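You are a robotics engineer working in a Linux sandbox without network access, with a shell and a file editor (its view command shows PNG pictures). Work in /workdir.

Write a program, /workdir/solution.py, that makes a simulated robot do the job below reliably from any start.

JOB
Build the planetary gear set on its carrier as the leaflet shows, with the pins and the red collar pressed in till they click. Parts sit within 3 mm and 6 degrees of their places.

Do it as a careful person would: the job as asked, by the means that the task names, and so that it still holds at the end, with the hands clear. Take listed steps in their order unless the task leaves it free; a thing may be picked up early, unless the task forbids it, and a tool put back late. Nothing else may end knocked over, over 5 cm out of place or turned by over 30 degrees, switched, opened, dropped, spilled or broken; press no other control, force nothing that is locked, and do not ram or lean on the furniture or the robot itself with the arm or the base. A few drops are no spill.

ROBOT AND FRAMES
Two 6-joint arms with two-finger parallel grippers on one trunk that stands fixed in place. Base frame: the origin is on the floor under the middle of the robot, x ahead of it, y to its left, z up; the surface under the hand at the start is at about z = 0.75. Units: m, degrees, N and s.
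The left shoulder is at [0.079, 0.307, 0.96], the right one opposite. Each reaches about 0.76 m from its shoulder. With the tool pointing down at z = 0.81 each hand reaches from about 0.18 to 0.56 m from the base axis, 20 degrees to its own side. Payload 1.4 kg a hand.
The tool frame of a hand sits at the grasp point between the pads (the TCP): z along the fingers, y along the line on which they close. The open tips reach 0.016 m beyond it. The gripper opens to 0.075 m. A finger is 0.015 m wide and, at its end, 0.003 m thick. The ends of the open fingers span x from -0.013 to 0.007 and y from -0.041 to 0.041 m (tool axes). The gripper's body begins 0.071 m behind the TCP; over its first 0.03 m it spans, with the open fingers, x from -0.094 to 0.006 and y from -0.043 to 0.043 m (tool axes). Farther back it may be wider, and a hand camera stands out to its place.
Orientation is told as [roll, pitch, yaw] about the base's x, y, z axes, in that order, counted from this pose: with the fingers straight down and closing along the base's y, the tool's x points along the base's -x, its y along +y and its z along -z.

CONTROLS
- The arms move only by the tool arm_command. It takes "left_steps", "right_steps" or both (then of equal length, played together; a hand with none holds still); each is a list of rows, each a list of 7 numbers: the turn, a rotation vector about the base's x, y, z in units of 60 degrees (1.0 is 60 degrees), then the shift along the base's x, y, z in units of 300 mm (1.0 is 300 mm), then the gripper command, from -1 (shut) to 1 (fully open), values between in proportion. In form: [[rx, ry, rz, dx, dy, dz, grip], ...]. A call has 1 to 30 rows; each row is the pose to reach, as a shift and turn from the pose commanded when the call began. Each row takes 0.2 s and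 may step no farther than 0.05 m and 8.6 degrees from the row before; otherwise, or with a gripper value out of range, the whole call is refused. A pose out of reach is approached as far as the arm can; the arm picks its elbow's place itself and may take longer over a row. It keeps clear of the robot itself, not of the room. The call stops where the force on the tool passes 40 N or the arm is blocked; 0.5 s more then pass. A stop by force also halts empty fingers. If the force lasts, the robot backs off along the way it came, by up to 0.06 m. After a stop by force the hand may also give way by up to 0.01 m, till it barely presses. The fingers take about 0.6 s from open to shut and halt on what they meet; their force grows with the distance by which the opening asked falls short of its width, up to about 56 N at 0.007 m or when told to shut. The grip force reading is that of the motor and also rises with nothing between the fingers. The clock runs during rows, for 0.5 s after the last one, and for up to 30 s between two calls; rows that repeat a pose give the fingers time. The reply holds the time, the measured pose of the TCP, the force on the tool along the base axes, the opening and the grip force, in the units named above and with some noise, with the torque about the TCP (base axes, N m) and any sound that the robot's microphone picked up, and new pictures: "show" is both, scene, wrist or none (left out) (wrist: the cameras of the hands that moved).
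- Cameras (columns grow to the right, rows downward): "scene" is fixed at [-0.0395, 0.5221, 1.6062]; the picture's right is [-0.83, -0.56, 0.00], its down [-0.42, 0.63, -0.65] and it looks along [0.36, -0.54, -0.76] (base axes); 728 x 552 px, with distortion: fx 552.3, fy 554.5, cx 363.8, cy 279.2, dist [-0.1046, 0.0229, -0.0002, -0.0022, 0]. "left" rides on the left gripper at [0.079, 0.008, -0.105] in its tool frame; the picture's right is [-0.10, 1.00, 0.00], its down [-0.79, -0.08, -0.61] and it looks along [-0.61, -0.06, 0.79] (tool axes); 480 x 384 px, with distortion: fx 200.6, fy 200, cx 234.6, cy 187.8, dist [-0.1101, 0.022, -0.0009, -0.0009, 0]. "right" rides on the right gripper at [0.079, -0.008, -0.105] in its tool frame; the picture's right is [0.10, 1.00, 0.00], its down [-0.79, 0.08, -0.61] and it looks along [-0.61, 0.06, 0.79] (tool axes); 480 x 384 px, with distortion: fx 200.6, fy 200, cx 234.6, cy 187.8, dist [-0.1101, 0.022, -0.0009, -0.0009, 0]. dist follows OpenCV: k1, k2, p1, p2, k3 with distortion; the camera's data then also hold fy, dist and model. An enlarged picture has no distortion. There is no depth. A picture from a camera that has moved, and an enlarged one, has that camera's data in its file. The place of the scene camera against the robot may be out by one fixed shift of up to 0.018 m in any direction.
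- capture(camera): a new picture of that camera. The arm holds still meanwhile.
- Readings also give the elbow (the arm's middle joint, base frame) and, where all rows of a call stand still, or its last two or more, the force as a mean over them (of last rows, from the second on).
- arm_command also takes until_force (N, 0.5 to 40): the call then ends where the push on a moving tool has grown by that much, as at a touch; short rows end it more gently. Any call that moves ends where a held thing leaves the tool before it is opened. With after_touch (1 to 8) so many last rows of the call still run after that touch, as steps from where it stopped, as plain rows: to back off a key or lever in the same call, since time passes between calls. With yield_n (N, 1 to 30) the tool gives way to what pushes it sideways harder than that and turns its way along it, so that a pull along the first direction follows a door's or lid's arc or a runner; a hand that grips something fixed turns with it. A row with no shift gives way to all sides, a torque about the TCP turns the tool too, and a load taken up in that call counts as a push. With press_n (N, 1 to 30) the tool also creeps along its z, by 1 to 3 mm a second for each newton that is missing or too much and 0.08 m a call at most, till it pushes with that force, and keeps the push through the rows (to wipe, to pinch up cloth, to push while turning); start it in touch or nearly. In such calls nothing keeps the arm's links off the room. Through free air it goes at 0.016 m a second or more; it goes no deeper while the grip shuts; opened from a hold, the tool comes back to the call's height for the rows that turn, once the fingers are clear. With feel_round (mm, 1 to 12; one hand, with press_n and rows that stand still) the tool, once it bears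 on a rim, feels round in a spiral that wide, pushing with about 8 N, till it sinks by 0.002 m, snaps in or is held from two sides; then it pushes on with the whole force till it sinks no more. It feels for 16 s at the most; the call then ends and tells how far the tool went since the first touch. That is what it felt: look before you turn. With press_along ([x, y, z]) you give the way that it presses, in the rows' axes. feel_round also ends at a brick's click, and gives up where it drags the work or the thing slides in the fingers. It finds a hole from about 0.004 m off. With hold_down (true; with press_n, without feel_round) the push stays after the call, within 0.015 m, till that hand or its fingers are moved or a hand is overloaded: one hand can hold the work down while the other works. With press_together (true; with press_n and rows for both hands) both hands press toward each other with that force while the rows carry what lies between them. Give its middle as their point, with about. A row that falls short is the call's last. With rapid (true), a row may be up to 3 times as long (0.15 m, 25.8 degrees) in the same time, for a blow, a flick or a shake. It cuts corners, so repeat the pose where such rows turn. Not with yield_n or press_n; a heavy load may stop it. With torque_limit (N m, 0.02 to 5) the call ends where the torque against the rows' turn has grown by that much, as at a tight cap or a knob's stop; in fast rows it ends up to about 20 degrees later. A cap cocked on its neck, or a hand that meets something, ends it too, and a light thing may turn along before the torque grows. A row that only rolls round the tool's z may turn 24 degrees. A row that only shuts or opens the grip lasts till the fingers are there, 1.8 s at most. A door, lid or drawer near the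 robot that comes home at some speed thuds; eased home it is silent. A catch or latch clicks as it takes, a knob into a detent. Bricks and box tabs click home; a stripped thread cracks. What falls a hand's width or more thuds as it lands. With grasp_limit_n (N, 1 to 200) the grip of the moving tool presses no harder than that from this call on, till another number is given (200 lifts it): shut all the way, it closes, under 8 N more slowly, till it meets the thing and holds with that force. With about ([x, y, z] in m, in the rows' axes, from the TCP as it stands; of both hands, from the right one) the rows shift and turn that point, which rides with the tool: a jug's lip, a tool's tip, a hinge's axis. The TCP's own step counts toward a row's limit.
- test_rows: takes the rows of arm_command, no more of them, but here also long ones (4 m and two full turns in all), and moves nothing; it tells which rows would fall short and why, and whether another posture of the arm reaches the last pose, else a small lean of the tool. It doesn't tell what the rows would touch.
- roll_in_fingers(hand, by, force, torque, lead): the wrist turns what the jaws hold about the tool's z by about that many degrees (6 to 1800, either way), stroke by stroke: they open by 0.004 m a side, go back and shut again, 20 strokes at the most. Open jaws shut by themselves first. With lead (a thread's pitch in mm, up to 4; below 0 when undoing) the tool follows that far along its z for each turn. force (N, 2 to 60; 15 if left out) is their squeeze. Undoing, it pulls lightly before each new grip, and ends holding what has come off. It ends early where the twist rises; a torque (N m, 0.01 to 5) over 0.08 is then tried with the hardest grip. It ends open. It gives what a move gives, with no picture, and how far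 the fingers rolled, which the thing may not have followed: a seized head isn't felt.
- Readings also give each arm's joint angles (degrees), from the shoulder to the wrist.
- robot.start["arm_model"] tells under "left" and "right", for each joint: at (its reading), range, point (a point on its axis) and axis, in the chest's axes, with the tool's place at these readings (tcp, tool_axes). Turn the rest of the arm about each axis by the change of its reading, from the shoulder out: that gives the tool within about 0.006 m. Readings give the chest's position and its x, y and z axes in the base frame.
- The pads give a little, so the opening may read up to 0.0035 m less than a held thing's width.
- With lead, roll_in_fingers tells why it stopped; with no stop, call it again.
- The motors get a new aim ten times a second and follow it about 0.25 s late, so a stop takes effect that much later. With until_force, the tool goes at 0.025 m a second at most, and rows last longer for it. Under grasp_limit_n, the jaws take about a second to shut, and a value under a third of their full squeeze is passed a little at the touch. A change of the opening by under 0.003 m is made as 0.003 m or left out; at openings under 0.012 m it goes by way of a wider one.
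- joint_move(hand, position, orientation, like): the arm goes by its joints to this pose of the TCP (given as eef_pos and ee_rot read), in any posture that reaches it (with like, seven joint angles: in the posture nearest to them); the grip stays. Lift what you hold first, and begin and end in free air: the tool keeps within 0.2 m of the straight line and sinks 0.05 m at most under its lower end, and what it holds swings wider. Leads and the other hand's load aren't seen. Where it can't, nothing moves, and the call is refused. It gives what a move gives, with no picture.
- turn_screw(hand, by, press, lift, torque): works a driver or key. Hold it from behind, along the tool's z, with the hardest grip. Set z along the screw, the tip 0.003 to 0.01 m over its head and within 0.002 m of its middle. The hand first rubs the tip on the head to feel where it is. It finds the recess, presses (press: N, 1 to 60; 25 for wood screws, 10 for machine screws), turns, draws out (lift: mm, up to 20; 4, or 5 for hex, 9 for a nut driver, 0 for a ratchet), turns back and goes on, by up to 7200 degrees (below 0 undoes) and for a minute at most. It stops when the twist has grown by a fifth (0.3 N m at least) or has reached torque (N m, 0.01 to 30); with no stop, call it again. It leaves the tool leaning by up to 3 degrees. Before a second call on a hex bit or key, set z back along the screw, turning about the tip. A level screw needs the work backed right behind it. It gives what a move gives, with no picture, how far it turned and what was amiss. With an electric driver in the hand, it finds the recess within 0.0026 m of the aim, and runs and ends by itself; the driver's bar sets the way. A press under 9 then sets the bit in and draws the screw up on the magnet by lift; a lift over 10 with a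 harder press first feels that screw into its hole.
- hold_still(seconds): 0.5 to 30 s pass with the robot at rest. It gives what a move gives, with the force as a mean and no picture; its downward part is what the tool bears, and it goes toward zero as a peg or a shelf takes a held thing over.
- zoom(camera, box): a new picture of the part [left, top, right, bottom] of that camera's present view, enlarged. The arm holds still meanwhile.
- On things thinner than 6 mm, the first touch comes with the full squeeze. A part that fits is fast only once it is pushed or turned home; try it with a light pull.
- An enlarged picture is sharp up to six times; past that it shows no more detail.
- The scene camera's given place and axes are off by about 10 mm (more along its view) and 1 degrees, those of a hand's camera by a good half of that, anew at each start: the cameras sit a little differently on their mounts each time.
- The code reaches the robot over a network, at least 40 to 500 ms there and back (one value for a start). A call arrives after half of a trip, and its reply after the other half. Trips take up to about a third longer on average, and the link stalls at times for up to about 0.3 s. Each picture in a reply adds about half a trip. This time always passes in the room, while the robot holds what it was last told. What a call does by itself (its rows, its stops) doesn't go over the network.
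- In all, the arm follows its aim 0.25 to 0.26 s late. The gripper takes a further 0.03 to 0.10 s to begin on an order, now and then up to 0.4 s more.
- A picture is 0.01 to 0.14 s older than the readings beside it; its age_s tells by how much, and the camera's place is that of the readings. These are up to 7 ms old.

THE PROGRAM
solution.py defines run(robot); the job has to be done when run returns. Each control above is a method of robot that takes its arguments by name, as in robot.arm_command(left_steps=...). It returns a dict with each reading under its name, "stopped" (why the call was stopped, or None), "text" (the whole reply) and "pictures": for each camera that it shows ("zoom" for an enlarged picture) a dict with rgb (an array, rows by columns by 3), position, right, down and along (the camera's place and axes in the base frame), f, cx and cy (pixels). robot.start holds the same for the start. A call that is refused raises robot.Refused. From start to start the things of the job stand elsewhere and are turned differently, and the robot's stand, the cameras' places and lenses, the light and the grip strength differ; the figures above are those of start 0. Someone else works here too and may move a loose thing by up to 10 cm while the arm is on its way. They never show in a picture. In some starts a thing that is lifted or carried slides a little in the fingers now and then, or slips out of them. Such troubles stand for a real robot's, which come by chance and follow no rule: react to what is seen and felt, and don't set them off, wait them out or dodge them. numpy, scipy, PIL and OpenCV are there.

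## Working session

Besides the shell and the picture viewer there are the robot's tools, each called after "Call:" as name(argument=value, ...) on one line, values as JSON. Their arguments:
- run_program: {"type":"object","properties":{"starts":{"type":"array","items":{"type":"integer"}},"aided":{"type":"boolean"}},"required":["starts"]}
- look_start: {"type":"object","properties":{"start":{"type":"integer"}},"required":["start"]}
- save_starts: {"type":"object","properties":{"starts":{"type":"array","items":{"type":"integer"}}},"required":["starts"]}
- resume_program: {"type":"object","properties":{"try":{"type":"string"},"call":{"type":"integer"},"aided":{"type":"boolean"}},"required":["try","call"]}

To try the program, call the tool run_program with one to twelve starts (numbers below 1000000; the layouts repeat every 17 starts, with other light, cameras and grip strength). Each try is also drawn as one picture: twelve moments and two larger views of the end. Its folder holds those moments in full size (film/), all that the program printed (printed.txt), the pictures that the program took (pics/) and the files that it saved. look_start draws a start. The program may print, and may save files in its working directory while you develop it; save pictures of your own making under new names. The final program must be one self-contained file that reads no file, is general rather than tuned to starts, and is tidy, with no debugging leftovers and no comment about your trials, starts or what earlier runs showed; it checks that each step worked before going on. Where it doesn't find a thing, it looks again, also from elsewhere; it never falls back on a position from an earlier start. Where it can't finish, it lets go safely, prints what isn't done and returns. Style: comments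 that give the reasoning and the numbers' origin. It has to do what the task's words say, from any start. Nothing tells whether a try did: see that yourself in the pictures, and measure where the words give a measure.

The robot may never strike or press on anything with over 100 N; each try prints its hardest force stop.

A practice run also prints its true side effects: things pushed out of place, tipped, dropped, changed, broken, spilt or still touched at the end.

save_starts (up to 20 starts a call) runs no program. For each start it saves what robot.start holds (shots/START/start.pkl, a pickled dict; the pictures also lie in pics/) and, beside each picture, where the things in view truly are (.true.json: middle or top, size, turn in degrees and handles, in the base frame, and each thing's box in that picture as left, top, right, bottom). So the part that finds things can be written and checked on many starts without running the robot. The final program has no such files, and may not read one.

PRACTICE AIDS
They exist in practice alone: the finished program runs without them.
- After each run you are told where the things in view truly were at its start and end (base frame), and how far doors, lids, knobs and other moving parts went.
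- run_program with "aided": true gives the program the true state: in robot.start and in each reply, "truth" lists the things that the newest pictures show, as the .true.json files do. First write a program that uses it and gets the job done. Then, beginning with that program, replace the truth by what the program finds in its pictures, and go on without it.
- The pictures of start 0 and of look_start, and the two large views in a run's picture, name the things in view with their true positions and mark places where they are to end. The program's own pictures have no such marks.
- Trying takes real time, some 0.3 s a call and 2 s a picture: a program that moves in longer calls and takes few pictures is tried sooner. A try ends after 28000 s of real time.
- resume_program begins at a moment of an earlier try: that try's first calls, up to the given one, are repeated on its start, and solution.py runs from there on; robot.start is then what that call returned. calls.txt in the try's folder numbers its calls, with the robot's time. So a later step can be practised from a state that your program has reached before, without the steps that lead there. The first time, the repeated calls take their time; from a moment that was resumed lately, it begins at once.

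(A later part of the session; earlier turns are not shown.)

Call:
run_program(starts=[0,2,5,6], aided=true)

```text
start 0: the program ran to its end; ended at 1161 s after 502 calls; force stops 0; side effects: none; picture: runs/026_start0/film.png
truly, at the start (base frame, m): needle thrust bearing middle [0.265, -0.146, 0.764], turned -87.0 degrees; centre gear middle [0.274, -0.222, 0.761], turned -169.0 degrees; planet pinion middle [0.48, -0.207, 0.76], turned 22.0 degrees; planet pinion middle [0.237, 0.288, 0.76], turned -148.0 degrees; planet pinion middle [0.362, 0.046, 0.76], turned -115.0 degrees; planet pinion middle [0.427, 0.078, 0.76], turned 78.0 degrees; ring gear middle [0.374, -0.367, 0.76], turned -45.0 degrees; star plate middle [0.255, -0.044, 0.764], turned -45.0 degrees; pinion pin middle [0.483, 0.216, 0.756], turned -58.0 degrees; pinion pin middle [0.543, 0.215, 0.756], turned -12.0 degrees; pinion pin middle [0.467, 0.307, 0.756], turned 168.0 degrees; pinion pin middle [0.191, -0.232, 0.756], turned -40.0 degrees; lock collar middle [0.204, -0.386, 0.756], turned 17.0 degrees; retaining bar middle [0.335, 0.435, 0.764], turned -90.0 degrees; bore plug middle [0.26, 0.406, 0.76], turned -90.0 degrees; bore plug middle [0.26, 0.458, 0.76], turned -90.0 degrees
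truly, at the end (base frame, m): centre gear middle [0.274, -0.222, 0.761], turned -169.0 degrees; planet pinion middle [0.48, -0.207, 0.76], turned 22.0 degrees; planet pinion middle [0.237, 0.288, 0.76], turned -148.0 degrees; planet pinion middle [0.362, 0.046, 0.76], turned -115.0 degrees; planet pinion middle [0.427, 0.078, 0.76], turned 78.0 degrees; ring gear middle [0.374, -0.367, 0.76], turned -44.0 degrees; star plate middle [0.255, -0.044, 0.764], turned -45.0 degrees; pinion pin middle [0.41, -0.045, 0.792], turned -39.0 degrees; pinion pin middle [0.445, -0.08, 0.792], turned -93.0 degrees; pinion pin middle [0.375, -0.08, 0.792], turned 38.0 degrees; pinion pin middle [0.191, -0.232, 0.756], turned -40.0 degrees; lock collar middle [0.204, -0.386, 0.756], turned 17.0 degrees; planet carrier middle [0.41, -0.08, 0.786], turned -90.0 degrees; leaflet middle [0.645, -0.121, 0.883], turned -89.0 degrees
Trouble ('the ends of a pin could not be told apart',)

start 2: the program ran to its end; ended at 2163 s after 929 calls; force stops 0; side effects: none; picture: runs/026_start2/film.png
truly, at the start (base frame, m): needle thrust bearing middle [0.305, -0.138, 0.764], turned -90.0 degrees; centre gear middle [0.273, -0.297, 0.761], turned 166.0 degrees; planet pinion middle [0.261, 0.188, 0.76], turned -135.0 degrees; planet pinion middle [0.442, 0.167, 0.76], turned -75.0 degrees; planet pinion middle [0.526, 0.183, 0.76], turned -105.0 degrees; planet pinion middle [0.514, 0.064, 0.76], turned -178.0 degrees; ring gear middle [0.443, -0.306, 0.76], turned -23.0 degrees; star plate middle [0.305, -0.044, 0.764], turned -45.0 degrees; pinion pin middle [0.403, 0.028, 0.756], turned -136.0 degrees; pinion pin middle [0.394, -0.136, 0.756], turned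 13.0 degrees; pinion pin middle [0.396, 0.077, 0.756], turned -47.0 degrees; pinion pin middle [0.466, 0.062, 0.756], turned 90.0 degrees; lock collar middle [0.298, -0.401, 0.756], turned -169.0 degrees; bore plug middle [0.31, 0.354, 0.76], turned -90.0 degrees; bore plug middle [0.31, 0.406, 0.76], turned -90.0 degrees; bore plug middle [0.31, 0.458, 0.76], turned -90.0 degrees
truly, at the end (base frame, m): needle thrust bearing middle [0.461, -0.081, 0.784], turned -79.0 degrees; centre gear middle [0.273, -0.297, 0.761], turned 166.0 degrees; planet pinion middle [0.261, 0.188, 0.76], turned -135.0 degrees; planet pinion middle [0.442, 0.167, 0.76], turned -75.0 degrees; planet pinion middle [0.526, 0.183, 0.76], turned -105.0 degrees; planet pinion middle [0.514, 0.064, 0.76], turned -178.0 degrees; ring gear middle [0.443, -0.306, 0.76], turned -23.0 degrees; star plate middle [0.305, -0.044, 0.764], turned -45.0 degrees; pinion pin middle [0.46, -0.045, 0.792], turned -172.0 degrees; pinion pin middle [0.461, -0.115, 0.792], turned -53.0 degrees; pinion pin middle [0.495, -0.08, 0.792], turned 85.0 degrees; pinion pin middle [0.426, -0.08, 0.792], turned -143.0 degrees; lock collar middle [0.298, -0.401, 0.756], turned -169.0 degrees; bore plug middle [0.31, 0.406, 0.76], turned -90.0 degrees; bore plug middle [0.31, 0.458, 0.76], turned -90.0 degrees; bore plug middle [0.31, 0.354, 0.76], turned -90.0 degrees
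Trouble ('a bearing cannot be found',)

start 5: the program ran to its end; ended at 2171 s after 998 calls; force stops 0; side effects: none; picture: runs/026_start5/film.png
truly, at the start (base frame, m): needle thrust bearing middle [0.415, 0.005, 0.764], turned -87.0 degrees; centre gear middle [0.411, -0.209, 0.761], turned -42.0 degrees; planet pinion middle [0.572, 0.335, 0.76], turned -104.0 degrees; planet pinion middle [0.561, 0.23, 0.76], turned -80.0 degrees; planet pinion middle [0.502, 0.288, 0.76], turned 112.0 degrees; planet pinion middle [0.38, 0.264, 0.76], turned 17.0 degrees; ring gear middle [0.555, -0.201, 0.76], turned -145.0 degrees; star plate middle [0.405, 0.106, 0.764], turned -45.0 degrees; pinion pin middle [0.767, 0.296, 0.756], turned 158.0 degrees; pinion pin middle [0.556, 0.461, 0.756], turned -51.0 degrees; pinion pin middle [0.471, 0.367, 0.756], turned 133.0 degrees; pinion pin middle [0.354, 0.351, 0.756], turned -177.0 degrees; lock collar middle [0.485, -0.068, 0.756], turned 123.0 degrees; planet carrier middle [0.56, 0.07, 0.786], turned -90.0 degrees; bore plug middle [0.41, 0.504, 0.76], turned -90.0 degrees; bore plug middle [0.41, 0.556, 0.76], turned -90.0 degrees
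truly, at the end (base frame, m): needle thrust bearing middle [0.56, 0.07, 0.784], turned -146.0 degrees; centre gear middle [0.56, 0.069, 0.797], turned -28.0 degrees; planet pinion middle [0.559, 0.104, 0.792], turned 161.0 degrees; planet pinion middle [0.595, 0.07, 0.792], turned -51.0 degrees; planet pinion middle [0.525, 0.068, 0.792], turned 133.0 degrees; planet pinion middle [0.561, 0.034, 0.792], turned -51.0 degrees; ring gear middle [0.56, 0.069, 0.792], turned -140.0 degrees; star plate middle [0.56, 0.069, 0.805], turned -88.0 degrees; pinion pin middle [0.561, 0.034, 0.792], turned 107.0 degrees; pinion pin middle [0.525, 0.068, 0.793], turned 83.0 degrees; pinion pin middle [0.559, 0.104, 0.792], turned -77.0 degrees; pinion pin middle [0.595, 0.07, 0.792], turned 3.0 degrees; lock collar middle [0.56, 0.07, 0.814], turned 144.0 degrees; planet carrier middle [0.56, 0.07, 0.786], turned -89.0 degrees; leaflet middle [0.775, 0.013, 0.883], turned -96.0 degrees

start 6: the program ran to its end; ended at 4355 s after 2386 calls; force stops 0; side effects: planet gear0 is still touched; picture: runs/026_start6/film.png
truly, at the start (base frame, m): needle thrust bearing middle [0.345, -0.041, 0.764], turned -85.0 degrees; centre gear middle [0.32, -0.289, 0.761], turned -180.0 degrees; planet pinion middle [0.324, 0.39, 0.76], turned 81.0 degrees; planet pinion middle [0.48, 0.175, 0.76], turned 30.0 degrees; planet pinion middle [0.301, 0.293, 0.76], turned -120.0 degrees; planet pinion middle [0.478, 0.329, 0.76], turned -138.0 degrees; ring gear middle [0.458, -0.213, 0.76], turned -76.0 degrees; star plate middle [0.355, 0.056, 0.764], turned -45.0 degrees; pinion pin middle [0.637, 0.305, 0.756], turned 80.0 degrees; pinion pin middle [0.586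, 0.337, 0.756], turned 52.0 degrees; pinion pin middle [0.541, 0.195, 0.756], turned -37.0 degrees; pinion pin middle [0.554, -0.094, 0.756], turned 75.0 degrees; lock collar middle [0.317, -0.154, 0.756], turned -90.0 degrees; planet carrier middle [0.51, 0.02, 0.786], turned -90.0 degrees; bore plug middle [0.36, 0.454, 0.76], turned -90.0 degrees; leaflet middle [0.711, -0.015, 0.883], turned -89.0 degrees
truly, at the end (base frame, m): needle thrust bearing middle [0.51, 0.019, 0.784], turned -26.0 degrees; centre gear middle [0.51, 0.019, 0.797], turned -86.0 degrees; planet pinion middle [0.502, 0.055, 0.82], turned -59.0 degrees; planet pinion middle [0.511, 0.055, 0.792], turned -37.0 degrees; planet pinion middle [0.301, 0.293, 0.76], turned -120.0 degrees; planet pinion middle [0.475, 0.02, 0.792], turned -156.0 degrees; ring gear middle [0.458, -0.213, 0.76], turned -76.0 degrees; star plate middle [0.355, 0.056, 0.764], turned -45.0 degrees; pinion pin middle [0.545, 0.019, 0.792], turned 117.0 degrees; pinion pin middle [0.51, 0.055, 0.792], turned 87.0 degrees; pinion pin middle [0.475, 0.02, 0.792], turned 44.0 degrees; pinion pin middle [0.51, -0.016, 0.792], turned -34.0 degrees; lock collar middle [0.317, -0.154, 0.756], turned -90.0 degrees; planet carrier middle [0.51, 0.02, 0.786], turned -90.0 degrees; leaflet middle [0.711, -0.015, 0.883], turned -89.0 degrees; bore plug middle [0.36, 0.454, 0.76], turned -90.0 degrees
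Trouble ('the pinion does not go in',)
```

```bash
cd /workdir && ls && wc -l src/*.py
```

```text
__pycache__
build.py
cal.pkl
d1.py
d2.py
dbg.py
det.pkl
dev.py
ed.py
edge.py
fd.py
fits.pkl
kin.py
lg
lib.py
mont.py
mv.py
o1.py
o10.py
o11.py
o12.py
o2.py
o3.py
o4.py
o5.py
o6.py
o7.py
o8.py
o9.py
obs.pkl
off.py
pics
plot.py
reach.py
runs
shots
skip
solution.py
src
src_bak1
start0
t1.py
t2.py
t3.py
t4.py
t5.py
t6.py
t7.py
t8.py
v
  113 src/m1_geometry.py
  249 src/m2_arm.py
  255 src/m3_vision.py
  178 src/m4_parts.py
  143 src/m5_bench.py
  100 src/m6_worker.py
  164 src/m7_survey.py
  230 src/m8_handling.py
  286 src/m9_job.py
 1718 total
```

```bash
cd /workdir && cat src/m9*.py
```

```text
# ----------------------------------------------------------------------- job

# The leaflet's steps. For each kind of part: its places on the carrier, and three heights of its
# lower face above the disc: in its seat, where it first meets its guide, and from where it slides
# home by itself (None for the parts that are pressed in).
Step = namedtuple('Step', 'shape places seat entry slides')
CENTRE = np.zeros((1, 3))
STEPS = [Step(PIN, HOLES, -8, 0, None), Step(BEARING, CENTRE, 0, 35, 16),
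         Step(SUN, CENTRE, 4, 35, 23), Step(PINION, HOLES, 0, 28, 16),
         Step(RING, CENTRE, 0, 20, 15), Step(STAR, CENTRE, 21, 28, 25),
         Step(COLLAR, CENTRE, 26, 35, None)]


def standing_poses(shape, place):
    return [on_bench(place)]


class Job:
    def __init__(self, robot):
        self.bench = Bench()
        self.hands = [Handler(robot, side, self.bench) for side in ('left', 'right')]
        self.setbacks = (Trouble, robot.Refused)
        self.carrier = None
        self.phase = 0.0                    # the centre gear's turn, at a full circle to a tooth
        self.missed = []                    # places at which a part was looked for in vain
        self.sweeps = 0

    def seated(self, shape):
        return [part for part in self.bench.of_kind(shape) if part.seat is not None]

    def use(self, hand):
        """Gets the other hand out of this one's way."""
        for other in self.hands:
            if other is not hand:
                other.park()
        return hand

    def on_carrier(self, step):
        """Goals in all the seats that are open to a part; a gear's teeth have to mesh."""
        shape = step.shape
        count = shape.teeth[0] if shape.teeth else 4 if shape is STAR else 24
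        yaws = np.arange(count) * 2 * np.pi / count
        if shape in (PINION, RING):
            # On each line of centres a tooth faces a gap, and all tooth counts divide by four.
            yaws = yaws + (np.pi * (shape is PINION) - self.phase) / count
        taken = [place_of(part.seat) for part in self.seated(shape)]
        goals = self.carrier.pose @ np.concatenate(
            [upright(place + step.seat * Z, yaws) for place in step.places
             if all(norm((place - other)[:2]) > 10 for other in taken)])
        return lambda hand, in_hand: (goals, 0)

    def on_bench(self, part):
        """Goals on bare mat near the carrier, where a part can be taken anew."""
        bench = self.bench
        spots = bench.spots[::10, ::10].reshape(-1, 3)
        taken = bench.relief([part], 0)(bench.spots) < -1
        room = ndimage.distance_transform_edt(~taken)[bench.cells(spots)] * bench.CELL
        cost = norm(spots - place_of(self.carrier.pose)) / 80
        cost += (part.shape.radius + 45 - room).clip(0) / 5
        best = np.argsort(cost)[:60]
        which, yaw = grid(best, np.arange(24) * 15 * DEG)

        def goals_for(hand, in_hand):
            ways = list(attitudes(part.shape, in_hand))
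            goals = np.reshape([upright(spots[which], yaw) @ way for way in ways], (-1, 4, 4))
            # Upright is best. A lying part is stood up most easily with its top toward the arm.
            away = (goals[:, :3, 2] * unit(place_of(goals) - hand.chain.base)).sum(1)
            up = goals[:, 2, 2]
            return goals, np.tile(cost[which], len(ways)) + 20 * (1 - up) + 4 * away * (up < 0.5)
        return goals_for

    def reliefs(self, part):
        return [self.bench.relief([part], margin) for margin in (2, 6, 12)]

    def choose(self, parts, goals_of):
        """The cost, grasp, width, hand and part by which a goal is most easily reached."""
        options = []
        for part in parts:
            goals_for, reliefs = goals_of(part), self.reliefs(part)
            options += [(*hand.plan(part, goals_for, reliefs), hand, part) for hand in self.hands]
        dbg.log('options', np.array([o[0] for o in options]))  #D
        return min(options, key=lambda option: option[0], default=(np.inf, *[None] * 4))

    def sight(self, hand):
        """Takes a picture of the carrier and the held part. Gives the view and the carrier's pose
        as this hand sees it now, which takes out the play in its joints."""
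        carrier = self.carrier
        view = hand.look(place_of(carrier.pose) + 15 * Z, 78)
        held = None  #D
        if hand.held:
            hand.measure(view)
            held = dbg.LAST  #D
        outline = self.bench.outline(view, CARRIER, [carrier])
        fit = refine(view, outline, carrier.pose, belief_of([2, 2, 1], [0.3, 0.3, 1]),
                     reaches=(9, 6, 4, 3, 2, 2))
        dbg.show('sight', view, fit, held)  #D
        dbg.log('carrier', fit.support, len(fit.edges), dbg.d6(carrier.pose, fit.pose))  #D
        return view, fit.pose if fit.support > 0.4 else carrier.pose

    def height_seen(self, hand, seat):
        """How high the held part is above its seat; infinite if it is beside it."""
        miss = change(self.sight(hand)[1] @ seat, hand.held.pose)
        dbg.log('miss', miss[:3], miss[3:] / DEG, dbg.truth(hand.held.middle))  #D
        return miss[2] if norm(miss[:2]) < 7 else np.inf

    def press_in(self, hand, step, seat, goal):
        """Presses till the part clicks; pins take about 14 N and the collar 10 N. Beyond 25 N a
        part slides in the fingers."""
        entry = step.entry - step.seat
        height = hand.sink(goal, entry + np.arange(1, -10, -2))
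        dbg.log('reached', height, 'entry', entry)  #D
        for felt in (False, True):
            for force in (8, 12, 16, 20, 23):
                if hand.clicked:
                    break
                hand.push(goal, force)
                dbg.log('push', force, dbg.d6(goal, hand.tool()), hand.force, hand.clicked)  #D
            clicked = hand.clicked
            hand.push(goal, 2)
            height = self.height_seen(hand, seat)
            if clicked or felt:
                return clicked and height < entry - 3
            hand.feel_in(6)
            goal = shift((place_of(hand.tool()) - place_of(goal)) * [1, 1, 0]) @ goal

    def slide_on(self, hand, step, seat, goal):
        """Lowers the part as far as the fingers have room, feeling round where it catches."""
        entry, slides = step.entry - step.seat, step.slides - step.seat
        above = self.bench.relief([hand.held], 0)
        crowding = -above(apply(goal, hand_hull(hand.gap + 6, hand.mount()))).min()
        lowest = np.clip(crowding, -2, slides - 4)
        height = hand.sink(goal, np.linspace(entry + 1, lowest, int((entry - lowest) / 3) + 2))
        dbg.log('reached', height, 'entry', entry, 'lowest', lowest)  #D
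        height = self.height_seen(hand, seat)
        for _ in range(3):
            if height < max(lowest, 0) + 3:
                break
            hand.feel_in(5)
            before, height = height, self.height_seen(hand, seat)
            if height > before - 2:
                break
        return height < slides

    def insert(self, hand, step):
        part, entry = hand.held, step.entry - step.seat
        # What the camera judges worst is the held part's distance, so later tries vary that.
        for offset in (0, 2, -2):
            seat = inv(self.carrier.pose) @ hand.carry(
                self.on_carrier(step), self.reliefs(part), entry + 21)
            dbg.log('INSERT', part.shape.name, seat[:3, 3])  #D
            aside = shift(offset * heading(yaw_of(hand.tool())))
            for heights in ([18, 15, 12], [9, 7, 5], [3]):
                goal = aside @ self.sight(hand)[1] @ seat @ inv(hand.in_hand)
                hand.sink(goal, entry + np.array(heights))
            if (self.slide_on if step.slides else self.press_in)(hand, step, seat, goal):
                hand.let_go(8)
                return self.confirm(hand, step, part, seat)
            hand.go(shift((entry + 15) * Z) @ goal)
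        raise Trouble('the %s does not go in' % part.shape.name)

    def confirm(self, hand, step, part, seat):
        """Looks whether a part that has been let go is in its seat. One that is stuck on its way
        is noted where it is, to be taken anew."""
        shape, belief = part.shape, belief_of([0.7, 0.7, 3], [3, 3, 8])
        for look in range(3):
            if look:
                hand.inspect(place_of(self.carrier.pose), 80, 200, look - 1)
            view, carrier = self.sight(hand)
            fits = [examine(self.bench, view, shape, shift(height * Z) @ carrier @ seat, belief, [part])
                    for height in np.arange(0, step.entry - step.seat + 2, 2.5)]
            fit = max(filter(None, fits), key=lambda fit: fit.share, default=None)
            dbg.show('seat', view, fit or dbg.LAST)  #D
            dbg.log('SEATED', fit and fit.support, fit and dbg.d6(carrier @ seat, fit.pose), dbg.truth(place_of(carrier @ seat) + shape.height / 2 * Z))  #D
            if fit:
                break
        else:
            if step.slides:
                raise Missing('the %s is not in its seat' % shape.name, part)
        if fit and step.slides:
            part.pose = self.carrier.pose @ inv(carrier) @ fit.pose
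            if fit.pose[2, 3] - (carrier @ seat)[2, 3] > 3:
                raise Trouble('the %s is stuck above its seat' % shape.name)
        part.seat, part.pose = seat, self.carrier.pose @ seat
        if shape in (SUN, PINION):
            self.read_phase(hand)

    def read_phase(self, hand):
        """Looks from above at how the meshed gears stand."""
        if hand.inspect(place_of(self.carrier.pose), 80, 200):
            view, carrier = self.sight(hand)
            total = 0
            for part in self.seated(SUN) + self.seated(PINION):
                clarity, pose = self.bench.teeth(view, part.shape, carrier @ part.seat, [part])
                turn = part.shape.teeth[0] * yaw_of(inv(carrier) @ pose)
                total += clarity ** 2 * np.exp(1j * (turn if part.shape is SUN else np.pi - turn))
                dbg.log('phase', clarity, wrap(turn if part.shape is SUN else np.pi - turn) / DEG)  #D
            self.phase = np.angle(total)

    def advance(self, step):
        """Takes the next move toward getting one more part of this step in its place: straight
        there if that is easy enough, else to a spot from which it will be."""
        loose = [part for part in self.bench.of_kind(step.shape) if part.seat is None]
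        if not loose:
            return self.hunt(step.shape)
        loose = [part for part in loose if part.studied_by] or loose
        cost, in_hand, width, hand, part = self.choose(
            [part for part in loose if part.stands], lambda part: self.on_carrier(step))
        direct = part is not None and cost < 45 + 25 * part.moves
        if not direct:
            cost, in_hand, width, hand, part = self.choose(loose, self.on_bench)
        if cost == np.inf:
            raise Missing('no hand reaches the %s' % step.shape.name, part)
        self.use(hand)
        if part.studied_by != hand.side:
            return hand.study(part)
        hand.pick(part, in_hand, width)
        if direct:
            self.insert(hand, step)
        else:
            hand.set_down(self.on_bench(part), self.reliefs(part))

    def hunt(self, shape, place=None):
        """Looks for a missing part: round its last place, and then all over the bench."""
        bench, known = self.bench, len(self.bench.of_kind(shape))
        # What has twice looked like a part from afar and not from near is passed over at first.
        shunned = [spot for spot in self.missed if (norm(self.missed - spot) < 10).sum() > 1]

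        def found(views, shunned):
            for poses_at in (resting_poses, standing_poses):
                discover(bench, shape, views, 170, poses_at, shunned)
                if len(bench.of_kind(shape)) > known:
                    dbg.log('FOUND', shape.name, bench.parts[-1].middle, dbg.truth(bench.parts[-1].middle))  #D
                    return True

        if place is not None:
            offsets = [0 * X, 0 * X, *110 * heading(np.arange(5) * 0.4 * np.pi)]
            for k, offset in enumerate(offsets):
                spot = place_of(on_bench(place + offset, height=10))
                hand = self.use(min(self.hands, key=lambda hand: norm(hand.chain.base - spot)))
                view = hand.inspect(spot, 130, 290, k == 1)
                if view: dbg.show('hunt', view)  #D
                if view and found([view], shunned):
                    return
        views = []
        self.sweeps += 1
        for hand in self.hands:
            views += sweep(self.use(hand), (75, -40, 35)[self.sweeps % 3])
        if not found(views, shunned) and not found(views, ()):
            raise Trouble('a %s cannot be found' % shape.name)

    def clear_hands(self):
        """After a setback: backs off, and puts down whatever is still held."""
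        for hand in self.hands:
            if hand.tool()[2, 3] < TABLE + 110:
                hand.lead = np.zeros(6)
                hand.rise(25)
            if hand.held:
                hand.set_down(self.on_bench(hand.held), self.reliefs(hand.held))

    def build(self):
        """Works through the leaflet. Every move begins with a look, so after a setback it simply
        goes on from what is then seen."""
        for step in STEPS:
            if dbg.skip(step.shape.name): continue  #D
            setbacks, upset, lost = 0, False, None
            while len(self.seated(step.shape)) < len(step.places):
                try:
                    if upset:
                        self.clear_hands()
                        upset = False
                    elif lost:
                        part, lost = lost, None
                        self.hunt(part.shape, part.middle)
                    else:
                        self.advance(step)
                except self.setbacks as setback:
                    dbg.log('TROUBLE', setback.args[0])  #D
                    setbacks, upset = setbacks + 1, True
                    if isinstance(setback, Missing):
                        lost = setback.args[1]
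                        self.bench.parts.remove(lost)
                        self.missed.append(lost.middle)
                    if setbacks > 5 + 3 * len(step.places):
                        raise
```

```bash
cd /workdir && cat src/m1*.py src/m2*.py
```

```text
"""Builds the planetary gear set on its carrier.

Lengths are millimetres and angles radians, except where the robot is spoken to.
A pose is a 4 x 4 matrix in the base frame.
"""
from collections import namedtuple

import cv2
import numpy as np
from scipy import ndimage
from scipy.linalg import block_diag
from scipy.optimize import least_squares

DEG = np.pi / 180
X, Y, Z = np.eye(3)
TABLE = 750.0                               # height of the bench, from the task


class Trouble(Exception):
    """A step did not work out; whoever catches this looks again and retries."""


class Missing(Trouble):
    """A part, given as the second argument, is not where it was thought to be."""


# ------------------------------------------------------------------ geometry

def norm(v):
    return np.linalg.norm(v, axis=-1)


def unit(v):
    return v / (norm(v)[..., None] + 1e-12)


def wrap(angle, period=2 * np.pi):
    return (angle + period / 2) % period - period / 2


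def heading(angle):
    """Level unit vector(s) at this bearing."""
    return np.stack([np.cos(angle), np.sin(angle), np.zeros_like(angle)], -1)


def shift(v):
    v = np.asarray(v, float)
    T = np.tile(np.eye(4), v.shape[:-1] + (1, 1))
    T[..., :3, 3] = v
    return T


def spin(axis, angle):
    """Turn(s) about the x, y or z axis (0, 1, 2)."""
    T = np.tile(np.eye(4), np.shape(angle) + (1, 1))
    i, j = (axis + 1) % 3, (axis + 2) % 3
    T[..., i, i] = T[..., j, j] = np.cos(angle)
    T[..., j, i] = np.sin(angle)
    T[..., i, j] = -np.sin(angle)
    return T


def twist(v):
    """Pose from six numbers: a shift and a rotation vector."""
    T = shift(v[:3])
    T[:3, :3] = cv2.Rodrigues(np.array(v[3:], float))[0]
    return T


def untwist(T):
    return np.r_[T[:3, 3], cv2.Rodrigues(np.ascontiguousarray(T[:3, :3]))[0].ravel()]


def inv(T):
    return np.linalg.inv(T)


def place_of(T):
    return T[..., :3, 3]


def yaw_of(T):
    return np.arctan2(T[1, 0], T[0, 0])


def tilt_of(T):
    return np.arccos(np.clip(T[2, 2], -1, 1))


def apply(T, points):
    return points @ np.swapaxes(T[..., :3, :3], -1, -2) + (
        place_of(T) if T.ndim == 2 else place_of(T)[..., None, :])


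def upright(place, yaw=0.0):
    return shift(place) @ spin(2, yaw)


def tool_pose(place, yaw, lean):
    """Fingers down, facing along yaw; a positive lean tips them forward, away from the camera."""
    return shift(place) @ spin(2, yaw) @ spin(1, np.pi - lean)


def change(A, B):
    """Shift and turn (base axes) that take pose A to pose B."""
    return np.r_[place_of(B) - place_of(A), untwist(B @ inv(A))[3:]]


def moved(T, step):
    """Pose T after a shift and a turn (base axes) about its own origin."""
    out = twist(np.r_[0, 0, 0, step[3:]]) @ T
    out[:3, 3] = place_of(T) + step[:3]
    return out


# ---------------------------------------------------------------------- arms

OPEN = 75.0                                 # widest opening of the fingers
# Stiffness of the joints in N mm per radian, from how far they yield under a known push.
STIFFNESS = np.array([75e3, 75e3, 75e3, 9.5e3, 9.5e3, 9.5e3])
# Beyond the motors, and so unseen by the readings: play in the swivel, and sag of shoulder, elbow
# and wrist (rows) as upper arm, forearm and hand (columns) stick out level. Both were measured
# by looking at things of known place from many postures.
PLAY = 0.15 * DEG
SAG = np.array([[0.75, 0.5, 0.25], [0, 0.55, 0.25], [0, 0, 0.6]]) * DEG


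def read_pose(reply, side):
    roll, pitch, yaw = np.radians(reply[side + '_ee_rot'])
    return (shift(np.array(reply[side + '_eef_pos']) * 1000) @ spin(2, yaw) @ spin(1, pitch)
            @ spin(0, roll) @ spin(1, np.pi))


def frame(origin, axes):
    """Pose from an origin in metres and three axes, which come rounded."""
    T = shift(np.array(origin) * 1000)
    u, _, v = np.linalg.svd(np.transpose(axes))
    T[:3, :3] = u @ v
    return T


def picture_pose(picture):
    return frame(picture['position'], [picture[k] for k in ('right', 'down', 'along')])


class Chain:
    """Closed-form kinematics: a swivel, three joints that pitch, a side tilt and a roll."""
    AXES = (2, 1, 1, 1, 0, 2)

    def __init__(self, start, side):
        model = start['arm_model'][side]
        used = [i for i, axis in enumerate(model['axis']) if any(axis)]
        chest = np.array(start['chest position'])
        point = (np.array(model['point'])[used] + chest) * 1000
        axis = np.array(model['axis'])[used]
        self.first_pose = tool = frame(model['tcp'] + chest, model['tool_axes'])
        wrist = point[5] + axis[5] * ((point[4] - point[5]) @ axis[5])
        self.base = np.r_[point[0, :2], point[1, 2]]
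        self.crank = norm(point[1] - self.base)
        self.upper, self.fore, self.link = norm(np.diff([*point[1:4], wrist], axis=0))
        self.offset = -apply(inv(tool), wrist)
        q = self.solve(tool)
        sign = np.sign((self.jacobian(q)[3:].T * axis).sum(1))
        travel = np.radians(np.array(model['range']) - np.array(model['at'])[:, None])[used]
        self.low, self.high = np.sort(q[:, None] + sign[:, None] * travel).T

    def frames(self, q):
        steps = (self.base, self.crank * X, self.upper * Z, self.fore * Z, self.link * Z, 0 * Z)
        out = [np.eye(4)]
        for i, (step, axis) in enumerate(zip(steps, self.AXES)):
            out.append(out[-1] @ shift(step) @ spin(axis, q[..., i]))
        return out[1:] + [out[-1] @ shift(self.offset)]

    def pose(self, q):
        return self.frames(q)[-1]

    def jacobian(self, q):
        *joints, tool = self.frames(q)
        axis = np.array([T[:3, k] for T, k in zip(joints, self.AXES)])
        lever = place_of(tool) - place_of(np.array(joints))
        return np.vstack([np.cross(axis, lever).T, axis.T])

    def solve(self, T):
        """Joint angles, elbow up; out of reach, those of the stretched arm."""
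        wrist = place_of(T) - T[..., :3, :3] @ self.offset - self.base
        swivel = np.arctan2(wrist[..., 1], wrist[..., 0])
        M = spin(2, -swivel) @ T
        pitch = np.arctan2(M[..., 0, 2], M[..., 2, 2]) % (2 * np.pi)
        out = norm(wrist[..., :2]) - self.crank - self.link * np.sin(pitch)
        up = wrist[..., 2] - self.link * np.cos(pitch)
        a, b = self.upper, self.fore
        elbow = np.arccos(np.clip((out ** 2 + up ** 2 - a * a - b * b) / (2 * a * b), -1, 1))
        shoulder = np.arctan2(out, up) - np.arctan2(b * np.sin(elbow), a + b * np.cos(elbow))
        return np.stack([swivel, shoulder, elbow, pitch - shoulder - elbow,
                         -np.arcsin(np.clip(M[..., 1, 2], -1, 1)),
                         np.arctan2(M[..., 1, 0], M[..., 1, 1])], -1)


def joint_errors(q, errors):
    out = np.zeros_like(q) + errors[:6]
    # Counted from a posture in the middle of the work, so that the offsets stay small.
    level = np.sin(np.cumsum(q[..., 1:4], -1)) - [0.4, 0.9, 0.3]
    out[..., 1:4] += level @ SAG.T * (1 + errors[15:])
    return out


class Hand:
    """One arm with its gripper and camera.

    The readings come from the motors and miss the true pose by an offset in each joint and a
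    shift of the whole arm; the camera sits a little off its nominal mount. These errors are
    measured on the carrier, and all poses that a Hand takes or gives are corrected by them.
    """

    def __init__(self, robot, side):
        self.robot, self.side = robot, side
        self.chain = Chain(robot.start, side)
        self.lens = robot.start['pictures'][side]
        self.nominal_mount = inv(self.chain.first_pose) @ picture_pose(self.lens)
        self.errors = np.zeros(18)          # 6 joints, 3 shift, 6 camera mount, 3 extra sag
        self.opening = OPEN                 # as commanded
        self.q = self.chain.solve(self.chain.first_pose)
        self.aim = self.q.copy()            # joint angles of the commanded pose
        self.take_reading(robot.start)
        self.held, self.in_hand = None, np.eye(4)   # a part, and its pose in tool axes
        self.held_gap = 0.0
        self.lead = np.zeros(6)             # what the command adds to make up for friction and sag

    def note_pose(self, T):
        q = self.chain.solve(T)
        q[0] = np.clip(self.q[0], q[0] - PLAY, q[0] + PLAY)
        self.q = q

    def take_reading(self, reply):
        self.note_pose(read_pose(reply, self.side))
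        self.gap = reply[self.side + '_finger_gap'] * 1000
        self.force = np.array(reply[self.side + '_ft_force'])
        self.stopped = reply['stopped']
        self.clicked = 'snap' in reply['text'] or 'click' in reply['text']

    def tool(self, q=None, errors=None):
        q = self.q if q is None else q
        errors = self.errors if errors is None else errors
        return shift(errors[6:9]) @ self.chain.pose(q + joint_errors(q, errors))

    def mount(self, errors=None):
        return moved(self.nominal_mount, (self.errors if errors is None else errors)[9:15])

    def camera(self, q=None, errors=None):
        return self.tool(q, errors) @ self.mount(errors)

    def joints(self, T):
        true = self.chain.solve(shift(-self.errors[6:9]) @ T)
        return true - joint_errors(true - joint_errors(true, self.errors), self.errors)

    def leeway(self, T):
        """Angle left to the nearest joint limit. An arm that is stretched, or whose wrist is
        over its own base, follows badly; both count as limits."""
        q = self.joints(T)
        room = np.minimum(q - self.chain.low, self.chain.high - q).min(-1)
        wrist = norm((place_of(self.chain.frames(q)[4]) - self.chain.base)[..., :2])
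        return np.minimum(np.minimum(room, q[..., 2] - 16 * DEG), (wrist - 130) / 200)

    @property
    def load(self):
        return self.held.shape.weight if self.held else 0.0

    def command_for(self, q, push=0.0):
        """Joint angles to command so that the soft arm comes to rest at q, bears its load and
        pushes down with this force (N). Just commanding a lower pose would also shove sideways,
        so each joint is bent by what it yields."""
        force = (self.load - push) * Z
        lever = self.chain.pose(q)[:3, :3] @ place_of(self.in_hand)
        q = q + self.chain.jacobian(q).T @ np.r_[force, np.cross(lever, force)] / STIFFNESS
        q = self.chain.solve(moved(self.chain.pose(q), self.lead))
        return np.clip(q, self.chain.low + 0.5 * DEG, self.chain.high - 0.5 * DEG)

    def send(self, steps, **options):
        grip = float(np.clip(2 * self.opening / OPEN - 1, -1, 1))
        rows = [[*(step[3:] / (60 * DEG)).tolist(), *(step[:3] / 300).tolist(), grip]
                for step in steps]
        self.take_reading(self.robot.arm_command(**{self.side + '_steps': rows}, **options))
        if self.stopped:                    # the robot then commands the pose it has got to
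            self.aim, self.lead = self.q.copy(), np.zeros(6)

    def check_hold(self):
        if self.held and self.gap < self.held_gap - 5:
            part = self.held
            part.pose = self.tool() @ self.in_hand
            self.held, self.in_hand = None, np.eye(4)
            raise Missing('the %s slipped out of the fingers' % part.shape.name, part)

    def play(self, aims, **options):
        """Commands these joint angles, one to a row, with rows filled in wherever a step would
        pass the robot's limit of 50 mm or 8.6 degrees."""
        todo = [self.aim]
        for aim in aims:
            poses = self.chain.pose(np.linspace(todo[-1], aim, 5))
            step = np.max([norm(change(A, B).reshape(2, 3)) for A, B in zip(poses, poses[1:])], 0)
            count = int(max(4 * step / [44, 7.6 * DEG])) + 1
            todo += list(np.linspace(todo[-1], aim, count + 1)[1:])
        for first in range(1, len(todo), 30):
            aims, origin = np.array(todo[first:first + 30]), self.chain.pose(self.aim)
            self.send([change(origin, T) for T in self.chain.pose(aims)], **options)
            if not self.stopped:
                self.aim = aims[-1]
            self.check_hold()
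            if self.stopped:
                return

    def follow(self, path, pace=1.0):
        """Runs along a path of joint angles, easing in and out so that the soft arm doesn't swing.
        At pace 1 a row averages 22 mm or 4 degrees."""
        path = np.array([self.aim] + [self.command_for(q) for q in path])
        poses = self.chain.pose(path)
        steps = np.array([norm(change(A, B).reshape(2, 3)) for A, B in zip(poses, poses[1:])])
        length = np.r_[0, np.cumsum((steps / [22, 4 * DEG]).max(1) + 1e-9)]
        count = int(length[-1] / pace) + 2
        eased = (1 - np.cos(np.pi * np.arange(1, count + 1) / count)) / 2 * length[-1]
        aims = np.transpose([np.interp(eased, length, column) for column in path.T])
        self.play([*aims, aims[-1], aims[-1]])  # two more rows let the arm come to rest

    def go(self, goal, pace=0.5):
        """Moves the tool along a straight line."""
        start = self.tool()
        step = change(start, goal)
        count = int(max(norm(step[:3]) / 10, norm(step[3:]) / (5 * DEG))) + 1
        self.follow([self.joints(moved(start, step * (k + 1) / count)) for k in range(count)], pace)

    def correct(self, goal):
        """Adds part of the present miss to the lead; all of it would overshoot, because friction
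        lets go in jerks. The robot itself leaves turns under half a degree undone."""
        miss = change(self.tool() @ self.in_hand, goal @ self.in_hand)
        miss[3:] *= norm(miss[3:]) > 0.6 * DEG
        limit = np.r_[[30] * 3, [10 * DEG] * 3]
        self.lead = np.clip(self.lead + 0.65 * miss, -limit, limit)

    def push(self, goal, force):
        self.play(np.linspace(self.aim, self.command_for(self.joints(goal), force), 5)[1:])

    def feel_in(self, force):
        """Has the robot feel round on a rim, and then push down till nothing sinks any more."""
        self.send(np.zeros((3, 6)), press_n=force, feel_round=4, press_along=[0, 0, -1])
        dbg.log('FEEL', [v for k, v in dbg.P.last.items() if 'first touch' in k])  #D
        self.check_hold()

    def grip(self, opening):
        self.opening = opening
        self.play([self.aim] * 2)

    def look(self, point, radius):
        """An enlarged picture that takes in this radius round a point."""
        lens = self.lens
        seen = apply(inv(self.camera()), np.asarray(point, float))
        # Past six times, a box 64 pixels high, enlarging shows no more.
        half = np.array([1.25, 1]) * np.clip(lens['f'] * radius / max(seen[2], 1), 32, 190)
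        size = np.array(lens['rgb'].shape[1::-1])
        middle = np.clip(project(lens, seen), half, size - half)
        box = [int(round(v)) for v in (*(middle - half), *(middle + half))]
        picture = self.robot.zoom(camera=self.side, box=box)['pictures']['zoom']
        self.note_pose(picture_pose(picture) @ inv(self.nominal_mount))
        return View(picture, self, point)
```

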